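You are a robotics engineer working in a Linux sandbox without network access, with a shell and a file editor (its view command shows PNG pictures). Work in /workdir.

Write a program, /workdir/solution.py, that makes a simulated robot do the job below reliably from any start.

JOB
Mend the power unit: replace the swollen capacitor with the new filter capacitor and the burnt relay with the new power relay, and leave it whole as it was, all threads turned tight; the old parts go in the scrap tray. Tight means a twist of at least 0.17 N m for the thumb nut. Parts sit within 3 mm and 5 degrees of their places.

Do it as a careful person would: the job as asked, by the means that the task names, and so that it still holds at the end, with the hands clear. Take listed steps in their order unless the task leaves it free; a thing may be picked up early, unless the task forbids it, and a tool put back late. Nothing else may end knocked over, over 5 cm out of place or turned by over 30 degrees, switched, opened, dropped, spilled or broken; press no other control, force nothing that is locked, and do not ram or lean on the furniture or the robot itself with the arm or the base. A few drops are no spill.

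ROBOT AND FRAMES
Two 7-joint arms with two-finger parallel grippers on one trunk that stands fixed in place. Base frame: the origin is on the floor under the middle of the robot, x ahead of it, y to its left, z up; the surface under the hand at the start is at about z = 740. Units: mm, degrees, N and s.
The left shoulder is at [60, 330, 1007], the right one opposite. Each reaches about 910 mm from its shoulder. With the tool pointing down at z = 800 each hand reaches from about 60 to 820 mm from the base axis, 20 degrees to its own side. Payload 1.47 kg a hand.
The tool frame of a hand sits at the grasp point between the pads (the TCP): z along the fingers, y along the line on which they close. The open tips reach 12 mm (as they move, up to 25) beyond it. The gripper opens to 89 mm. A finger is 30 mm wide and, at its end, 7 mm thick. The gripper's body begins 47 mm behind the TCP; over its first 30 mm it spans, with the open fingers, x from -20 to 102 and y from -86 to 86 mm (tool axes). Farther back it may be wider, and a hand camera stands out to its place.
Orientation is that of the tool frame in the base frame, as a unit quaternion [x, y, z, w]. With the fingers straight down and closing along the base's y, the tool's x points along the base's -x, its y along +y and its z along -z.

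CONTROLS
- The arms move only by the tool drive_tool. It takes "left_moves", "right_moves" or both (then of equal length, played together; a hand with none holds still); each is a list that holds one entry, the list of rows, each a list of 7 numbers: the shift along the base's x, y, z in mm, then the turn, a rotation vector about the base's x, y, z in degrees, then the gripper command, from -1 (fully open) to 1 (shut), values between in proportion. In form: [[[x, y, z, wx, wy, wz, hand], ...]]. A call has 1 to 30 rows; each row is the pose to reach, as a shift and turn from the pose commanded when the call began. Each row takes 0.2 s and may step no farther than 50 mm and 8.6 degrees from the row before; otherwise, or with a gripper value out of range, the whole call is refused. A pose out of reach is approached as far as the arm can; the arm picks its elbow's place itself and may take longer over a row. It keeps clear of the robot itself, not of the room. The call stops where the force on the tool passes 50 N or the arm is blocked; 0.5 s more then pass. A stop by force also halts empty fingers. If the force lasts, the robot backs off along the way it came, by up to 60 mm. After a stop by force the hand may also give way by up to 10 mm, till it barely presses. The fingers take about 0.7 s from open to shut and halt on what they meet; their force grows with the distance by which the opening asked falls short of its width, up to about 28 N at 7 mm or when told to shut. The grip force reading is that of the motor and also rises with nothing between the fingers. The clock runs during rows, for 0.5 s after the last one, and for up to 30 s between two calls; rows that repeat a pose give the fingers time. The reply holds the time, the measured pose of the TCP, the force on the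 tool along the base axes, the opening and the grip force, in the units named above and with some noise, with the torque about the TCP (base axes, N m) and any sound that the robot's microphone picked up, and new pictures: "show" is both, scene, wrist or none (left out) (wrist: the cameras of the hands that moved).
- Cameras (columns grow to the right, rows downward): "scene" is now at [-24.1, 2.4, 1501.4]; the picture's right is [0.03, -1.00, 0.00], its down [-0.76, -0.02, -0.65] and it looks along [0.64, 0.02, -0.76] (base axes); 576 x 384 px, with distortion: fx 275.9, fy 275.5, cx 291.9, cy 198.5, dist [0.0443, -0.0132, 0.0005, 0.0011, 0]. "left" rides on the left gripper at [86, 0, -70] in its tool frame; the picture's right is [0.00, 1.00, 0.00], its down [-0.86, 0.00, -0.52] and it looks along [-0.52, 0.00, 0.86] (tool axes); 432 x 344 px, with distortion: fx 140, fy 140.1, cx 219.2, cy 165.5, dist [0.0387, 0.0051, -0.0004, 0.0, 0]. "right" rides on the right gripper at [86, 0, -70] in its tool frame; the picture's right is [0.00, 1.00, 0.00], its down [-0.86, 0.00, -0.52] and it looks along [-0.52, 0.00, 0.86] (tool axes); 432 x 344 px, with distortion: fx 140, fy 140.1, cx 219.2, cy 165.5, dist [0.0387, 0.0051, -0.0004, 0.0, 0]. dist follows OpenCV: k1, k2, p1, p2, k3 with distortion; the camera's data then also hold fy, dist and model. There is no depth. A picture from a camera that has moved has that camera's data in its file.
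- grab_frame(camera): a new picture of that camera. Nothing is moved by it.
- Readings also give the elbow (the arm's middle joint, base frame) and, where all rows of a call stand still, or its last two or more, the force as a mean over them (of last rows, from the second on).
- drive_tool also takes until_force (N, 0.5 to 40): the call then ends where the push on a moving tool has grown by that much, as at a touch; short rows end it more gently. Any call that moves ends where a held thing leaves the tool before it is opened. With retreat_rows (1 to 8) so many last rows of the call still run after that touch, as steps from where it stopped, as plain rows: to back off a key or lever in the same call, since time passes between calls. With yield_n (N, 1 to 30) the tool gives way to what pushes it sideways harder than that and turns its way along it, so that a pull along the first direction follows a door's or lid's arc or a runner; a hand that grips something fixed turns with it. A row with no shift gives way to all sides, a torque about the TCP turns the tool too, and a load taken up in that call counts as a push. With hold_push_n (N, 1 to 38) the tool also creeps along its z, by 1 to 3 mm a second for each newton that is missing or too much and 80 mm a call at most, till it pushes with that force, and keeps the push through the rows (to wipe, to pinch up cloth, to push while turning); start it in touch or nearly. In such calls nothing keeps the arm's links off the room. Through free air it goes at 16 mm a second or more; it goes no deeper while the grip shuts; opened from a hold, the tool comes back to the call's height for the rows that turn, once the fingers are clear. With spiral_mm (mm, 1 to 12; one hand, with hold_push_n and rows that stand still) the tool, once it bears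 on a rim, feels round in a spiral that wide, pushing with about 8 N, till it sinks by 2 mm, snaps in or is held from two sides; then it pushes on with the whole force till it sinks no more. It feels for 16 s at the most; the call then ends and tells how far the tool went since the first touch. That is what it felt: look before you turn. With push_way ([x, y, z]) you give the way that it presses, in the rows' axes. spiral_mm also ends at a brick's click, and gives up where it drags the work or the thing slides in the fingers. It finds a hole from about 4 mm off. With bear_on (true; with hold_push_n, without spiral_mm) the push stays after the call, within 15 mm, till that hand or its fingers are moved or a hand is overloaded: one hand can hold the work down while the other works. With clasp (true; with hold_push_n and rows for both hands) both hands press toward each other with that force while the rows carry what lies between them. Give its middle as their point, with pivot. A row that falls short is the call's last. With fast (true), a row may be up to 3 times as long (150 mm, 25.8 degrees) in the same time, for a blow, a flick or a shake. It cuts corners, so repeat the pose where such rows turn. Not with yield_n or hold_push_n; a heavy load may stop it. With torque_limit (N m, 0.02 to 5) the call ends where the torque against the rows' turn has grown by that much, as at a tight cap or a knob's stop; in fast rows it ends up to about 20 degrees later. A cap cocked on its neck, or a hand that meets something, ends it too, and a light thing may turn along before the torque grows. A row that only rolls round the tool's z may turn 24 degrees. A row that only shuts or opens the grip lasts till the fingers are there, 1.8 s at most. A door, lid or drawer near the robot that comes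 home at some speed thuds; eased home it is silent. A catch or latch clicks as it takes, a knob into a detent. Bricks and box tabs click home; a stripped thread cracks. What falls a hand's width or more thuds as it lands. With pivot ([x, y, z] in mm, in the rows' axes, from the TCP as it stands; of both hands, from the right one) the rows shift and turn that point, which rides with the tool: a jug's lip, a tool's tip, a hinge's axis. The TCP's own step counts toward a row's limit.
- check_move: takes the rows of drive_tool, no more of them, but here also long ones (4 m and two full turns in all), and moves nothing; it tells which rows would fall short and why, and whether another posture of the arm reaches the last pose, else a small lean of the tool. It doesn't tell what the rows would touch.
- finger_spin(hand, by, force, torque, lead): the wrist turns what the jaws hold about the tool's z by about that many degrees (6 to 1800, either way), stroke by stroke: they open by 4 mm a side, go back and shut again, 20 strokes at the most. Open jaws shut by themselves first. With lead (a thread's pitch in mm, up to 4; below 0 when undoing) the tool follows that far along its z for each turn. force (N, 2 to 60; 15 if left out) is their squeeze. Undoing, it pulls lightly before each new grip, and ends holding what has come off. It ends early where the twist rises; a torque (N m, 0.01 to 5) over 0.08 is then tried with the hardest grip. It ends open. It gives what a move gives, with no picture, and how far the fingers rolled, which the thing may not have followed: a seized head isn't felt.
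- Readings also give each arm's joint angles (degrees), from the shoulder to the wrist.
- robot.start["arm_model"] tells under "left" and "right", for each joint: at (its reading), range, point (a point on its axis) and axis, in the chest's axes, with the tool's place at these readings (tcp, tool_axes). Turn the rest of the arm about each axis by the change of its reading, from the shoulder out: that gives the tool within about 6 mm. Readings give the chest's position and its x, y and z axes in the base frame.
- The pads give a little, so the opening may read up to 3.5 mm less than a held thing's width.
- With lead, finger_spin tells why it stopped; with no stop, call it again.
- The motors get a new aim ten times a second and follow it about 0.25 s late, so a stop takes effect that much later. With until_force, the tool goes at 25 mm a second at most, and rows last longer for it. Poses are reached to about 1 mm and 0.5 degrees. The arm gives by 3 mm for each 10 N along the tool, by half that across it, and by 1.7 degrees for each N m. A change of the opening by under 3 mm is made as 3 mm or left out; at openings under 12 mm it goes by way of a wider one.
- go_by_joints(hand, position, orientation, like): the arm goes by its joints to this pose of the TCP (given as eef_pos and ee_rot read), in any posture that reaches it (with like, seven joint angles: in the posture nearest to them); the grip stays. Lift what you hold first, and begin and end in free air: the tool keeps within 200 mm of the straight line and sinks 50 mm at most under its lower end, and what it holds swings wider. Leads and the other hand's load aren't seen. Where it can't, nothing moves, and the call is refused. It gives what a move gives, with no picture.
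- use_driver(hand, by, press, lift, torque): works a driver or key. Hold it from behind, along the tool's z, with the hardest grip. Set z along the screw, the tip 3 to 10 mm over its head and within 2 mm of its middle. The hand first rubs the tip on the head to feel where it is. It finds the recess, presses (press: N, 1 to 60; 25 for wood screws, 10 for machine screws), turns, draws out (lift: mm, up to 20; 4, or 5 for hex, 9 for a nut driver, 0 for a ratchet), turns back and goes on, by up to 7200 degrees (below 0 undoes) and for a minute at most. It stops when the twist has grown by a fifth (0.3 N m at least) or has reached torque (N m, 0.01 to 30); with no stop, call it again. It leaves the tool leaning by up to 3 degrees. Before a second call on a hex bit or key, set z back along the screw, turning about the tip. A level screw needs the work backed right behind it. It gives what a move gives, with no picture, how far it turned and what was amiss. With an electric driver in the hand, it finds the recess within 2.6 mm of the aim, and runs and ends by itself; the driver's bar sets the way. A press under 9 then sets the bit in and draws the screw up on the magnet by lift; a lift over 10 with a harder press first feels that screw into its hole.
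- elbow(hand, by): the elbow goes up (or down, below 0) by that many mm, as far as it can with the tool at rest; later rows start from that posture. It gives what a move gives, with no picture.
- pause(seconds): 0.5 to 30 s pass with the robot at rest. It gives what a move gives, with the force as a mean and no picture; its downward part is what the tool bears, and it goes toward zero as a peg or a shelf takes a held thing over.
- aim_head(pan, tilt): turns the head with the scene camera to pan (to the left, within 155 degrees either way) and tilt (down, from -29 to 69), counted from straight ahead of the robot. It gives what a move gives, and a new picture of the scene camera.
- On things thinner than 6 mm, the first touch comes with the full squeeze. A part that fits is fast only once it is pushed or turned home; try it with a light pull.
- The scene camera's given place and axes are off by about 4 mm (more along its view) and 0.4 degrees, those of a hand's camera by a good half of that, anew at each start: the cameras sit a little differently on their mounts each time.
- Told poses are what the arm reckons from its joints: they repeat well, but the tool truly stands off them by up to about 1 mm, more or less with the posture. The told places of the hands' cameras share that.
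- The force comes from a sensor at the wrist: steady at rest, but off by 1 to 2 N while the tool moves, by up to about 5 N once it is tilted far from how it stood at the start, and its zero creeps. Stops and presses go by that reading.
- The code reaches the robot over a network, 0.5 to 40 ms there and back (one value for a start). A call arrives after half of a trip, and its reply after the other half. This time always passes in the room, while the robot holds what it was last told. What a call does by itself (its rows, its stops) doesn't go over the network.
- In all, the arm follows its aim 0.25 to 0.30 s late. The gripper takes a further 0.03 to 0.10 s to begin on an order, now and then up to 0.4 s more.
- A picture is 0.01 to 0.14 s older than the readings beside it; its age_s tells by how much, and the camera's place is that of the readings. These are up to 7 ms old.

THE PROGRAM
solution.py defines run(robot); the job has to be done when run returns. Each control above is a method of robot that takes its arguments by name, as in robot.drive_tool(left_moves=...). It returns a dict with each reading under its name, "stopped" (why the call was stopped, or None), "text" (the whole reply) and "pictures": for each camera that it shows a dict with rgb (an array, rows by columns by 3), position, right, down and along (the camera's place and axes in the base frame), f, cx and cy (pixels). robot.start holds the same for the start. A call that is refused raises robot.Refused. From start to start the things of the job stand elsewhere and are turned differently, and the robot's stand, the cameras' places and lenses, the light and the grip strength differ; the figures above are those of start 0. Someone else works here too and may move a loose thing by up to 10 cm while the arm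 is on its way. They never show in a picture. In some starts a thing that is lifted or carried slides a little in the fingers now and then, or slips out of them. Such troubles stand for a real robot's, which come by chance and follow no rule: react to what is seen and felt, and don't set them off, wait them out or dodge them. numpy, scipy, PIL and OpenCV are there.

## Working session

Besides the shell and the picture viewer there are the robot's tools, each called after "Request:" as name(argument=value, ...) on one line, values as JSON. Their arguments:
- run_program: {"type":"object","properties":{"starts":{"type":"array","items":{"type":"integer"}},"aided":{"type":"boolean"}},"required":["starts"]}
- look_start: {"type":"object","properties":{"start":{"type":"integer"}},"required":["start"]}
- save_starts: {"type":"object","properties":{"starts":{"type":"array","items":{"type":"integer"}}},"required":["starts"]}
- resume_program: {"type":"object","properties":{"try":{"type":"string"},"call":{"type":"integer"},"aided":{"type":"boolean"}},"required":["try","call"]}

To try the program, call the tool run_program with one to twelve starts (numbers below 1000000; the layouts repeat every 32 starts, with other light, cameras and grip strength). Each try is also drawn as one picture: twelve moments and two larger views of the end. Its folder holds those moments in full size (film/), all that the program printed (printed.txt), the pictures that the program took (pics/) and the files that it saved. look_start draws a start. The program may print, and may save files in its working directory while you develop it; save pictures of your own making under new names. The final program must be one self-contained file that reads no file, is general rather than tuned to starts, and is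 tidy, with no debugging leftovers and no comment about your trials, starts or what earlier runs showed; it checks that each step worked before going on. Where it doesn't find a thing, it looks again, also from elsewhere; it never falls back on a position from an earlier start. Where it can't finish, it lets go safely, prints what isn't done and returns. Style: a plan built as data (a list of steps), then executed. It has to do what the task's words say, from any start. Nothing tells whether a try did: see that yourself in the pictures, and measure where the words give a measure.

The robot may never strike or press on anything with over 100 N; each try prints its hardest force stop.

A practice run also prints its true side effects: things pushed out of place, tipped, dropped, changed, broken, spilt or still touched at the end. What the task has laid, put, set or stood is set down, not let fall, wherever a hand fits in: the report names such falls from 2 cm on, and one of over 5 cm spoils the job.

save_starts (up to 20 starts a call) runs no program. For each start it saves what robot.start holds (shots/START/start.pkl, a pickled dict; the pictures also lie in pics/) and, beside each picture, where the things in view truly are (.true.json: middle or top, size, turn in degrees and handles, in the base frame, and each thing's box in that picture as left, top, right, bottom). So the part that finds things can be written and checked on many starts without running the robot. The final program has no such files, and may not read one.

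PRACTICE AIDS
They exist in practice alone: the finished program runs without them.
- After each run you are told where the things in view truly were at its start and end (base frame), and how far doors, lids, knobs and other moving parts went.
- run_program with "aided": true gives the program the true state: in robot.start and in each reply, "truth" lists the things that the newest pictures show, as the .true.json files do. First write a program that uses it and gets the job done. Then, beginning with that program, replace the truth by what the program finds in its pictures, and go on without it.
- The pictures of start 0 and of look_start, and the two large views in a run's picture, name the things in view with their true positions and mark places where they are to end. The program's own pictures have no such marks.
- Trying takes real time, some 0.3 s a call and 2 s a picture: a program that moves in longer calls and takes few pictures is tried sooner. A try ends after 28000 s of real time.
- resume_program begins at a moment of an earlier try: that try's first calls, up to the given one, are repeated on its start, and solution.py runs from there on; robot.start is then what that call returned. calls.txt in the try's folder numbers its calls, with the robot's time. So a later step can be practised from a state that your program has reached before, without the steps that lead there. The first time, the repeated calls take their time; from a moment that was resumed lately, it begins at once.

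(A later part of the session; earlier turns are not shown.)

Request:
run_program(starts=[0], aided=true)

```text
start 0: the program ran to its end; ended at 364 s after 142 calls; force stops 0; side effects: psu capacitor is still touched; picture: runs/022_start0/film.png
truly, at the start (base frame, mm): vented guard middle [615.0, 32.0, 795.0], turned -90.0 degrees; filter capacitor middle [683.0, 349.0, 755.0], turned -145.0 degrees; power relay middle [520.0, 245.0, 753.0], turned -159.0 degrees; thumb nut middle [615.0, 32.0, 829.0], turned -90.0 degrees; burnt relay middle [584.0, 32.0, 788.0], turned -90.0 degrees; psu scrap top [558.0, -181.0, 744.0], turned -19.0 degrees; scrap tray middle [558.0, -181.0, 751.0], turned -19.0 degrees; power unit middle [615.0, 80.0, 785.0], turned -90.0 degrees
truly, at the end (base frame, mm): vented guard middle [445.0, -81.0, 768.0], turned 180.0 degrees; filter capacitor middle [643.0, 31.0, 827.0], turned -92.0 degrees; power relay middle [520.0, 245.0, 753.0], turned -159.0 degrees; thumb nut middle [475.0, 25.0, 746.0], turned 87.0 degrees; swollen capacitor middle [532.0, -172.0, 759.0], turned -109.0 degrees; burnt relay middle [581.0, 31.0, 788.0], turned -91.0 degrees; psu scrap top [558.0, -180.0, 744.0], turned -19.0 degrees; power unit middle [613.0, 79.0, 785.0], turned -91.0 degrees; scrap tray middle [558.0, -180.0, 751.0], turned -19.0 degrees; leaflet middle [899.0, -2.0, 873.0], turned -87.0 degrees; spares holder middle [702.0, 265.0, 747.0], turned -92.0 degrees
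Traceback (most recent call last):
  File "solution.py", line 1813, in run
    try: _run(robot)
         ~~~~^^^^^^^
  File "solution.py", line 1713, in run
    carry_out(rig, step)
    ~~~~~~~~~^^^^^^^^^^^
  File "solution.py", line 1806, in carry_out
    t = time.time(); print("==", step.what, _t(rig)); _co(rig, step); print("   real %.0fs" % (time.time() - t))
                                                      ~~~^^^^^^^^^^^
  File "solution.py", line 1689, in carry_out
    return step.action(rig, *arguments)
           ~~~~~~~~~~~^^^^^^^^^^^^^^^^^
  File "solution.py", line 1636, in renew
    plug(rig, part)
    ~~~~^^^^^^^^^^^
  File "solution.py", line 1853, in plug
    raise SystemError("stop")
SystemError: stop
```

```bash
cd /workdir; cut -c1-200 runs/022_start0/log.txt
```

```text
== find the unit, the tray and the new parts [0 0s]
   mount left [-1.7  0.2 -0.2] 0.92
   mount right [-0.7 -2.   0.1] 0.96
[9 13s] v2 spot power unit at [614.2  81.6 784.3] yaw -89.8 tilt 0 ERR [-0.8  1.6 -0.7] yaw 0.2 (tilt 0) [0.98, 0.38] 0.3s
[9 13s] v2 spot scrap tray at [ 556.9 -177.3  751.3] yaw -19.4 tilt 0 ERR [-1.1  3.7  0.3] yaw -0.4 (tilt 0) [1.45, 1.44, 0.71] 0.3s
[9 13s] v2 spot poster at [805.1  -6.3 751.7] yaw -86.4 tilt 0 [1.5, 1.04, 0.94] 0.9s
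[9 13s] v2 spot filter capacitor at [679.8 349.3 755.2] yaw -143.2 tilt 90 ERR [-3.2  0.3  0.2] yaw 1.8 (tilt 90) [1.24, 0.76, 0.7] 1.5s
[9 13s] v2 spot power relay at [529.2 249.2 752.9] yaw 18.5 tilt 90 ERR [ 9.2  4.2 -0.1] yaw 177.5 (tilt 90) [1.2, 0.96, 0.88] 1.0s
   real 16s
== take the thumb nut off [9 13s]
   mount left [-1.7  0.3 -0.4] 0.98
[17 28s] v3 spot power unit at [614.8  80.3 785.1] yaw -90.0 tilt 0 ERR [-0.2  0.3  0.1] yaw 0.0 (tilt 0) [1.26, 1.26, 1.26] 0.2s
[22 34s] shut left 22.4 grip 27.9 [ 0.4 -1.   0.1]
[23 98s] finger_spin {'fingers rolled': -1030.0, 'strokes': 6} None z 852.6 w 34.0
[24 170s] finger_spin {'fingers rolled': -920.0, 'strokes': 6} None z 855.1 w 34.0
[25 199s] finger_spin {'fingers rolled': -350.0, 'strokes': 3} it has come off its thread and is still held z 860.7 w 22.4
   real 232s
== take the guard off [35 217s]
   mount left [-1.7  0.3 -0.7] 0.98
[39 221s] v4 spot power unit at [614.2  80.2 785.1] yaw -89.9 tilt 0 ERR [-0.8  0.2  0.1] yaw 0.1 (tilt 0) [1.26, 1.25, 1.24] 0.1s
[44 228s] shut left 56.0 grip 27.3 [-0.2 -0.   0.6]
   real 27s
== pull the swollen capacitor [55 247s]
   mount right [-0.7 -2.1  0.1] 0.97
[65 261s] v5 spot power unit at [616.   79.3 785.3] yaw -90.0 tilt 0 ERR [ 1.  -0.7  0.3] yaw 0.0 (tilt 0) [1.55, 1.55, 1.55] 0.2s
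[70 267s] shut right 30.0 grip 28.2 [-0.   1.3  0.7]
[71 269s] drive_tool {'heard': 'pop'} None z 844.0 w 30.0
   real 16s
== put the swollen capacitor in the scrap tray [72 271s]
[75 274s] v6 spot scrap tray at [ 558.2 -181.2  751.5] yaw -18.7 tilt 0 ERR [ 0.2 -0.2  0.5] yaw 0.3 (tilt 0) [1.83, 1.83, 1.83] 0.2s
   mount right [-0.6 -2.  -0.1] 0.92
[85 286s] v7 spot scrap tray at [ 558.2 -181.1  751.7] yaw -19.0 tilt 0 ERR [ 0.2 -1.1  0.7] yaw 0.0 (tilt 0) [1.65, 1.65, 1.63] 0.2s
   tray 0 131 True
   real 12s
== plug in the filter capacitor [85 286s]
   mount left [-1.7  0.2 -0.3] 0.98
[91 295s] v8 spot filter capacitor at [680.8 348.4 755. ] yaw -144.1 tilt 90 ERR [-2.2 -0.6  0. ] yaw 0.9 (tilt 90) [1.12, 1.1, 1.1] 0.8s
[103 315s] v9 spot filter capacitor at [681.3 348.4 754.7] yaw -143.3 tilt 90 ERR [-1.7 -0.6 -0.3] yaw 1.7 (tilt 90) [1.32, 1.29, 1.21] 0.8s
[107 322s] shut left 30.0 grip 28.7 [-0.2  0.2  0. ]
[110 324s] v10 held filter capacitor moved [ 0.2 -0.1 -0.2] [-0.   0.1  0.1] [1.08, 0.9] ERR [ 1.5  0.3 -0.1] yaw -96.2 (tilt 90)
[115 332s] v11 held filter capacitor moved [ 0.2 -0.   0.1] [0.  0.2 0.1] [1.2, 1.11] ERR [1.8 0.3 0. ] yaw -2.2 (tilt 70)
   key True 2.1
[120 341s] v12 held filter capacitor moved [ 0.2 -0.3 -0.2] [ 0.  -0.1  0. ] [0.87, 0.83] ERR [ 2.1 -0.  -0.1] yaw -2.3 (tilt 70)
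[124 345s] shut right 30.0 grip 28.2 [-0.7 -0.2  0.1]
[137 360s] v13 spot power unit at [613.7  79.  784.7] yaw -91.3 tilt 0 ERR [ 0.7 -0.  -0.3] yaw -0.3 (tilt 0) [1.47, 1.47, 1.46] 0.3s
[137 360s] v13 held filter capacitor moved [ 0.   0.  -0.2] [-0.  -0.7 -0. ] [0.76, 0.75] ERR [-0.1 -0.7  1.8] yaw 0.9 (tilt 2)
   sock [-0.1  0.1 -0. ] 0.9890491846534941
[141 363s] v14 held filter capacitor moved [ 0. -0. -0.] [ 0.  -0.6  0. ] [0.82, 0.8] ERR [-0.1  0.2  1.4] yaw 0.9 (tilt 1)
   R [141 363s] low roll -0.8 tilt 0.7/1 [-0.5  0.2  1.3] g [-0.  0.  1.] w 30.0
   time_s: 364.0
left_eef_pos: [390.2, 262.6, 1059.6]
left_ee_rot: [-0.001, 1.0, 0.0, -0.002]
left_force: [-0.1, 0.1, 0.1]
left_mean force: [-0.12, 0.17, 0.0]
left_ft_torque: [0.01, -0.04, 0.0]
left_width: 88.3
left_gripper_force: 0.2
left_joint angles: [-62.8, -51.9, 47.6, 124.9, 35.6, 94.9, 154.7]
left_elbow: [-1.1, 127.0, 1216.1]
right_eef_pos: [640.8, 30.8, 855.8]
right_ee_rot: [0.975, -0.009, 0.22, 0.001]
right_force: [-0.3, 0.1, -0.4]
right_mean force: [-0.29, 0.18, -0.27]
right_ft_torque: [-0.02, -0.05, -0.01]
right_width: 30.0
right_gripper_force: 27.7
right_joint angles: [36.5, 35.6, -2.3, 93.3, -25.1, 32.6, 55.0]
right_elbow: [233.1, -205.1, 1215.1]
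right joints allow a turn about the tool's z of: [170.0, -250.0]
chest position: [-0.0, 0.0, 1006.9]
chest axes: [[1.0, 0.0, 0.0], [0.0, 1.0, 0.0], [0.0, 0.0, 1.0]]
head pan, tilt: [1.8, 49.8]
   saved at 142
Traceback (most recent call last):
  File "solution.py", line 1813, in run
    try: _run(robot)
         ~~~~^^^^^^^
  File "solution.py", line 1713, in run
    carry_out(rig, step)
    ~~~~~~~~~^^^^^^^^^^^
  File "solution.py", line 1806, in carry_out
    t = time.time(); print("==", step.what, _t(rig)); _co(rig, step); print("   real %.0fs" % (time.time() - t))
                                                      ~~~^^^^^^^^^^^
  File "solution.py", line 1689, in carry_out
    return step.action(rig, *arguments)
           ~~~~~~~~~~~^^^^^^^^^^^^^^^^^
  File "solution.py", line 1636, in renew
    plug(rig, part)
    ~~~~^^^^^^^^^^^
  File "solution.py", line 1853, in plug
    raise SystemError("stop")
SystemError: stop
```

```bash
cd /workdir; ls; ls dev dev/src; wc -l dev/src/*; cat dev/build.sh
```

```text
dev
pics
runs
shots
solution.py
start0
v
dev:
avg.py
ba.py
build.sh
dbg.py
e1.py
e2.py
e3.py
e4.py
e5.py
e6.py
e7.py
e8.py
e9.py
fake.py
geo.py
kin.py
layouts.pkl
lib0.py
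mont.py
resume.py
show.py
src
src_v1
sub.py
t1.py
t10.py
t11.py
t12.py
t13.py
t14.py
t15.py
t2.py
t3.py
t4.py
t5.py
t6.py
t7.py
t8.py
t9.py
truth.py
vis.py
x1.py
x_peck.py

dev/src:
10_base.py
20_chain.py
22_shapes.py
25_view.py
27_things.py
30_arm.py
40_rig.py
50_skills.py
90_plan.py
  117 dev/src/10_base.py
  116 dev/src/20_chain.py
  115 dev/src/22_shapes.py
  251 dev/src/25_view.py
  190 dev/src/27_things.py
  235 dev/src/30_arm.py
  173 dev/src/40_rig.py
  337 dev/src/50_skills.py
  187 dev/src/90_plan.py
 1721 total
#!/bin/bash
cd /workdir; cat dev/src/*.py "$@" > solution.py; python3 -c "import ast;ast.parse(open('solution.py').read())"
```

```bash
cd /workdir; cat dev/src/10_base.py dev/src/20_chain.py dev/src/22_shapes.py
```

```text
"""Mend the power unit: swap its capacitor and its relay, then close it up again.

The right hand opens the unit, pulls the old parts and plugs in the new ones.
The new parts lie on their sides, so the left hand lifts each one by its pin end
and offers it to the right hand, which takes it by the head.

Lengths are in mm, angles in degrees, forces in N; poses are 4 x 4 matrices.
"""
import copy
from collections import namedtuple

import cv2
import numpy as np
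from scipy.spatial.transform import Rotation as Rot

TABLE = 740.0


class Failed(Exception):
    """A step that can't be finished."""


class Slipped(Exception):
    """An attempt that went wrong in a way that a fresh attempt may mend."""


# ---------------------------------------------------------------- poses

def shift(x=0.0, y=0.0, z=0.0):
    pose = np.eye(4)
    pose[:3, 3] = x, y, z
    return pose


def turn(x=0.0, y=0.0, z=0.0):
    pose = np.eye(4)
    pose[:3, :3] = cv2.Rodrigues(np.radians([x, y, z]))[0]
    return pose


def inv(pose):
    return np.linalg.inv(pose)


def carry(pose, points):
    return np.asarray(points, float) @ pose[:3, :3].T + pose[:3, 3]


def rotvec(pose):
    return Rot.from_matrix(pose[:3, :3]).as_rotvec(degrees=True)


def heading(vector):
    return float(np.degrees(np.arctan2(vector[1], vector[0])))


def wrap(angle, period=360.0):
    return (angle + period / 2) % period - period / 2


def unit_vector(vector):
    vector = np.asarray(vector, float)
    return vector / np.maximum(np.linalg.norm(vector, axis=-1, keepdims=True), 1e-9)


def flat(x, y, z=TABLE, yaw=0.0):
    """The pose of a level thing."""
    return shift(x, y, z) @ turn(z=yaw)


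FINGERS_DOWN = turn(y=180)


def over(x, y, z, yaw=0.0):
    """A tool pose with the fingers down; at yaw 0 the camera is on the robot's side."""
    return flat(x, y, z, yaw) @ FINGERS_DOWN


def raised(pose, by):
    return shift(z=by) @ pose


def at_height(pose, z):
    return raised(pose, z - pose[2, 3])


def apart(first, second):
    return float(np.linalg.norm((first - second)[:3, 3]))


def aligning(start, end):
    """The least turn that takes one direction into another."""
    axis = np.cross(start, end)
    return turn(*unit_vector(axis) * np.degrees(np.arctan2(np.linalg.norm(axis), np.dot(start, end))))


UP = np.array([0.0, 0.0, 1.0])
LEVEL = np.eye(4)
Box = namedtuple("Box", "pose half")


def box(pose, x, y, z):
    """The box that spans these ranges in the frame of the pose."""
    low, high = np.array([x, y, z], float).T
    return Box(pose @ shift(*(low + high) / 2), (high - low) / 2)


def distance_to(boxes, points):
    """The signed distance from each point to the nearest of the boxes."""
    nearest = np.full(points.shape[:-1], 1e4)
    for pose, half in boxes:
        beyond = np.abs((points - pose[:3, 3]) @ pose[:3, :3]) - half
        gap = np.linalg.norm(np.maximum(beyond, 0), axis=-1) + np.minimum(beyond.max(-1), 0)
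        nearest = np.minimum(nearest, gap)
    return nearest


# ---------------------------------------------------------------- arm geometry

OPEN = 89.0
FINGER_HALF = 15.0


def tip_reach(width):
    """How far the fingertips stand beyond the TCP at this opening."""
    return float(np.interp(width, [0, 22, 36, 45, 60, 75, 89], [24.6, 25.4, 24.7, 23.7, 21.1, 17.2, 12.3]))


def hand_balls(width):
    """Balls (x, y, z, radius) in the tool frame that cover the fingers, the body and the camera."""
    tip, half = tip_reach(width), width / 2
    balls = [(0, 0, -140, 48), (-36, 0, -100, 27), (86, 0, -70, 26), (50, 0, -100, 24)]
    for side in (-1, 1):
        balls += [(x, side * (half + 4), tip - back, 4.5) for x in (-11, 0, 11) for back in (4.5, 12, 20, 28, 36)]
        balls += [(x, side * (half + 8), tip - back, 5.5) for x in (-5, 5) for back in (19, 28, 36)]
        balls += [(0, side * (half + 10), tip - 46, 14), (0, side * (half + 24), tip - 63, 19),
                  (0, side * 24, -80, 33), (0, side * 20, -112, 38)]
    return np.array(balls, float)


class Chain:
    """The joints of one arm. Its methods take many postures at once, one to a row."""

    def __init__(self, start, side):
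        model = start["arm_model"][side]
        chest = np.eye(4)
        chest[:3, :3], chest[:3, 3] = np.array(start["chest axes"]).T, start["chest position"]
        self.zero = np.array(model["at"])
        self.low, self.high = np.array(model["range"]).T
        self.points = carry(chest, model["point"])
        self.axes = unit_vector(model["axis"]) @ chest[:3, :3].T
        self.tool = np.eye(4)
        self.tool[:3, :3] = Rot.from_matrix(np.array(model["tool_axes"]).T).as_matrix()
        self.tool[:3, 3] = model["tcp"]
        self.tool = chest @ self.tool
        self.cross = np.array([np.cross(np.eye(3), axis) for axis in self.axes])

    def forward(self, postures):
        """The tool poses, and the points and axes of the joints."""
        angles = np.radians(np.atleast_2d(postures) - self.zero)[..., None, None]
        turns = np.eye(3) + np.sin(angles) * self.cross + (1 - np.cos(angles)) * (self.cross @ self.cross)
        links = np.tile(np.eye(4), turns.shape[:2] + (1, 1))
        links[..., :3, :3] = turns
        links[..., :3, 3] = self.points - np.einsum("njab,jb->nja", turns, self.points)
        for joint in range(1, 7):
            links[:, joint] = links[:, joint - 1] @ links[:, joint]
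        points = np.einsum("njab,jb->nja", links[..., :3, :3], self.points) + links[..., :3, 3]
        axes = np.einsum("njab,jb->nja", links[..., :3, :3], self.axes)
        return links[:, 6] @ self.tool, points, axes

    def _toward(self, postures, pose, damping):
        """The least change of the joints that leads toward the pose, and how far off the tool is."""
        tools, points, axes = self.forward(postures)
        lever = 200.0
        jacobian = np.concatenate([np.cross(axes, tools[:, None, :3, 3] - points), lever * axes], -1)
        off = np.c_[pose[:3, 3] - tools[:, :3, 3],
                    lever * Rot.from_matrix(pose[:3, :3] @ tools[:, :3, :3].transpose(0, 2, 1)).as_rotvec()]
        normal = jacobian.transpose(0, 2, 1) @ jacobian + damping ** 2 * np.eye(6)
        change = (jacobian @ np.linalg.solve(normal, off[..., None]))[..., 0]
        return np.degrees(change), np.linalg.norm(off, axis=1)

    def postures(self, pose, near):
        """A spread of postures that reach the pose, with the elbow above the wrist's line."""
        bearing = heading(pose[:3, 3] - self.points[0]) * np.sign(self.axes[0, 2])
        found = np.array([near] + [[bearing - 0.6 * swivel, 35, swivel, 90, wrist, 70, near[6]]
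                                   for swivel in range(-120, 121, 15) for wrist in (-70, 0, 70)], float)
        for _ in range(28):
            change, off = self._toward(found, pose, 8.0)
            found += change * np.minimum(1, 25 / (np.abs(change).max(1, keepdims=True) + 1e-9))
        found = wrap(found)
        return found[(off < 0.5) & (self.play(found) > 3)]

    def follow(self, postures, poses):
        """The postures that the controller passes while the tool moves through these poses."""
        postures, path = np.atleast_2d(postures).astype(float), []
        for pose in poses:
            for _ in range(2):
                change, off = self._toward(postures, pose, 2.0)
                postures = postures + np.clip(change, -15, 15)
            path.append(np.where(off[:, None] < 3, postures, self.high))
        return np.stack(path, 1)

    def play(self, postures):
        """How far the joint nearest to its end is from that end."""
        return np.minimum(postures - self.low, self.high - postures).min(-1)

    def balls(self, postures, hand):
        """The middles and radii of balls that cover the arm, followed by the given balls of the hand."""
        tools, points, axes = self.forward(postures)
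        shoulder, elbow, wrist, flange = points[:, 0], points[:, 3], points[:, 5], points[:, 6]
        forearm = axes[:, 4] * np.sign(np.sum(axes[:, 4] * (wrist - elbow), 1, keepdims=True))
        links = [((shoulder + elbow) / 2, 68), (elbow - 20 * axes[:, 3], 55), (elbow + 68 * axes[:, 3], 58),
                 (wrist - 325 * forearm + 30 * axes[:, 3], 55), (wrist - 220 * forearm, 55),
                 (wrist - 140 * forearm, 52), (wrist - 25 * forearm + 50 * axes[:, 5], 48),
                 (wrist - 25 * forearm - 50 * axes[:, 5], 48), (flange - 110 * tools[:, :3, 2], 55),
                 (flange - 40 * tools[:, :3, 2], 50)]
        held = hand[:, :3] @ tools[:, :3, :3].transpose(0, 2, 1) + tools[:, None, :3, 3]
        middles = np.concatenate([np.stack([middle for middle, _ in links], 1), held], 1)
        return middles, np.r_[[radius for _, radius in links], hand[:, 3]]


def poses_between(first, last, step=15.0, angle=6.0):
    """Poses along the straight way from one pose to another, without the first."""
    way, spin = last[:3, 3] - first[:3, 3], rotvec(last @ inv(first))
    count = max(1, int(np.ceil(max(np.linalg.norm(way) / step, np.linalg.norm(spin) / angle) - 1e-6)))
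    poses = []
    for share in np.arange(1, count + 1) / count:
        pose = turn(*spin * share) @ first
        pose[:3, 3] = first[:3, 3] + way * share
        poses.append(pose)
    return poses


# ---------------------------------------------------------------- shapes

class Shape:
    """What a camera sees of a thing.

    edges: rows of (point, direction, normal of one face, normal of the other face, way to the redder side).
    spots: rows of (point, normal times area), each with the name of its colour.
    solids: boxes that hide what lies behind them.
    """

    def __init__(self, edges, spots, colours, solids=()):
        self.edges, self.spots = np.reshape(edges, (-1, 5, 3)), np.reshape(spots, (-1, 2, 3))
        self.colours, self.solids = np.array(colours, str), list(solids)

    def __add__(self, other):
        return Shape(np.vstack([self.edges, other.edges]), np.vstack([self.spots, other.spots]),
                     np.r_[self.colours, other.colours], self.solids + other.solids)

    def placed(self, pose):
        edges, spots = self.edges @ pose[:3, :3].T, self.spots @ pose[:3, :3].T
        edges[:, 0] += pose[:3, 3]
        spots[:, 0] += pose[:3, 3]
        return Shape(edges, spots, self.colours, [Box(pose @ place, half) for place, half in self.solids])

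    def edges_only(self):
        return Shape(self.edges, [], [])

    @property
    def middle(self):
        return self.edges[:, 0].mean(0)


NOTHING = Shape([], [], [])
# Whether a colour is redder (1) or bluer (-1) than what usually lies beside it.
WARMTH = {"blue": -1, "slate": -1, "orange": 1, "red": 1, "yellow": 1, "brass": 1, "cream": 1, "silver": 1}


def rectangle(x, y):
    return np.array([[x[0], y[0]], [x[1], y[0]], [x[1], y[1]], [x[0], y[1]]], float)


def square(half):
    return rectangle((-half, half), (-half, half))


def circle(radius, count=36):
    angles = np.linspace(0, 2 * np.pi, count, endpoint=False)
    return radius * np.c_[np.cos(angles), np.sin(angles)]


def shares(length, step):
    count = max(1, round(length / step))
    return (np.arange(count) + 0.5) / count


def line(start, end, normal, other=(0, 0, 0), step=2.5, warm=(0, 0, 0)):
    """An edge between faces with these normals; with one normal, a border painted on that face."""
    start, way = np.array(start, float), np.subtract(end, start)
    return Shape([[start + share * way, unit_vector(way), normal, other, warm]
                  for share in shares(np.linalg.norm(way), step)], [], [])


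def face(outline, z, colour, up=1.0, step=2.5):
    """The spots of a level face."""
    low, size = outline.min(0), np.ptp(outline, axis=0)
    grid = [low + size * (a, b) for a in shares(size[0], step) for b in shares(size[1], step)]
    spots = [[(*point, z), (0, 0, up * size.prod() / len(grid))] for point in grid
             if colour and cv2.pointPolygonTest(outline.astype(np.float32), tuple(point), False) > 0]
    return Shape([], spots, [colour] * len(spots))


def patch(outline, z, colour, step=2.5):
    """A level patch of colour with its border."""
    borders = (line((*a, z), (*b, z), UP, step=step, warm=WARMTH.get(colour, 0) * np.cross(UP, (*b - a, 0)))
               for a, b in zip(outline, np.roll(outline, -1, 0)))
    return sum(borders, face(outline, z, colour, step=1.5 * step))


def prism(outline, z, side=None, top=None, bottom=None, step=2.5, rims=(0, 1)):
    """An upright solid with these colours; rims tells which of the lower and the upper rim show as edges."""
    shape = face(outline, z[1], top, 1.0, 1.5 * step) + face(outline, z[0], bottom, -1.0, 1.5 * step)
    ends, cold = np.roll(outline, -1, 0), -WARMTH.get(side, 0)
    normals = unit_vector(np.c_[(ends - outline)[:, ::-1] * (1, -1), np.zeros(len(ends))])
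    for a, b, normal, before in zip(outline, ends, normals, np.roll(normals, 1, 0)):
        shape += line((*a, z[0]), (*a, z[1]), normal, before, step, cold * (normal + before))
        for rim in rims:
            lid = (2 * rim - 1) * UP
            shape += line((*a, z[rim]), (*b, z[rim]), normal, lid, step, cold * (normal + lid))
        wide, high = np.linalg.norm(b - a), z[1] - z[0]
        grid = [(*(a + (b - a) * s), z[0] + high * t) for s in shares(wide, 2 * step) for t in shares(high, 2 * step)]
        if side:
            shape += Shape([], [[point, normal * wide * high / len(grid)] for point in grid], [side] * len(grid))
    return shape


def solid(x, y, z):
    return Shape([], [], [], [box(np.eye(4), x, y, z)])


def corners(of):
    signs = np.array([[x, y, z] for x in (-1, 1) for y in (-1, 1) for z in (-1, 1)])
    return carry(of.pose, signs * of.half)


def hidden(points, eye, boxes):
    """Which points lie behind one of the boxes."""
    behind = np.zeros(len(points), bool)
    for pose, half in boxes:
        start = (eye - pose[:3, 3]) @ pose[:3, :3]
        way = (points - eye) @ pose[:3, :3] + 1e-9
        cuts = np.stack([(0.6 - half - start) / way, (half - 0.6 - start) / way])
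        behind |= np.maximum(cuts.min(0).max(1), 0) < np.minimum(cuts.max(0).min(1), 1)
    return behind
```

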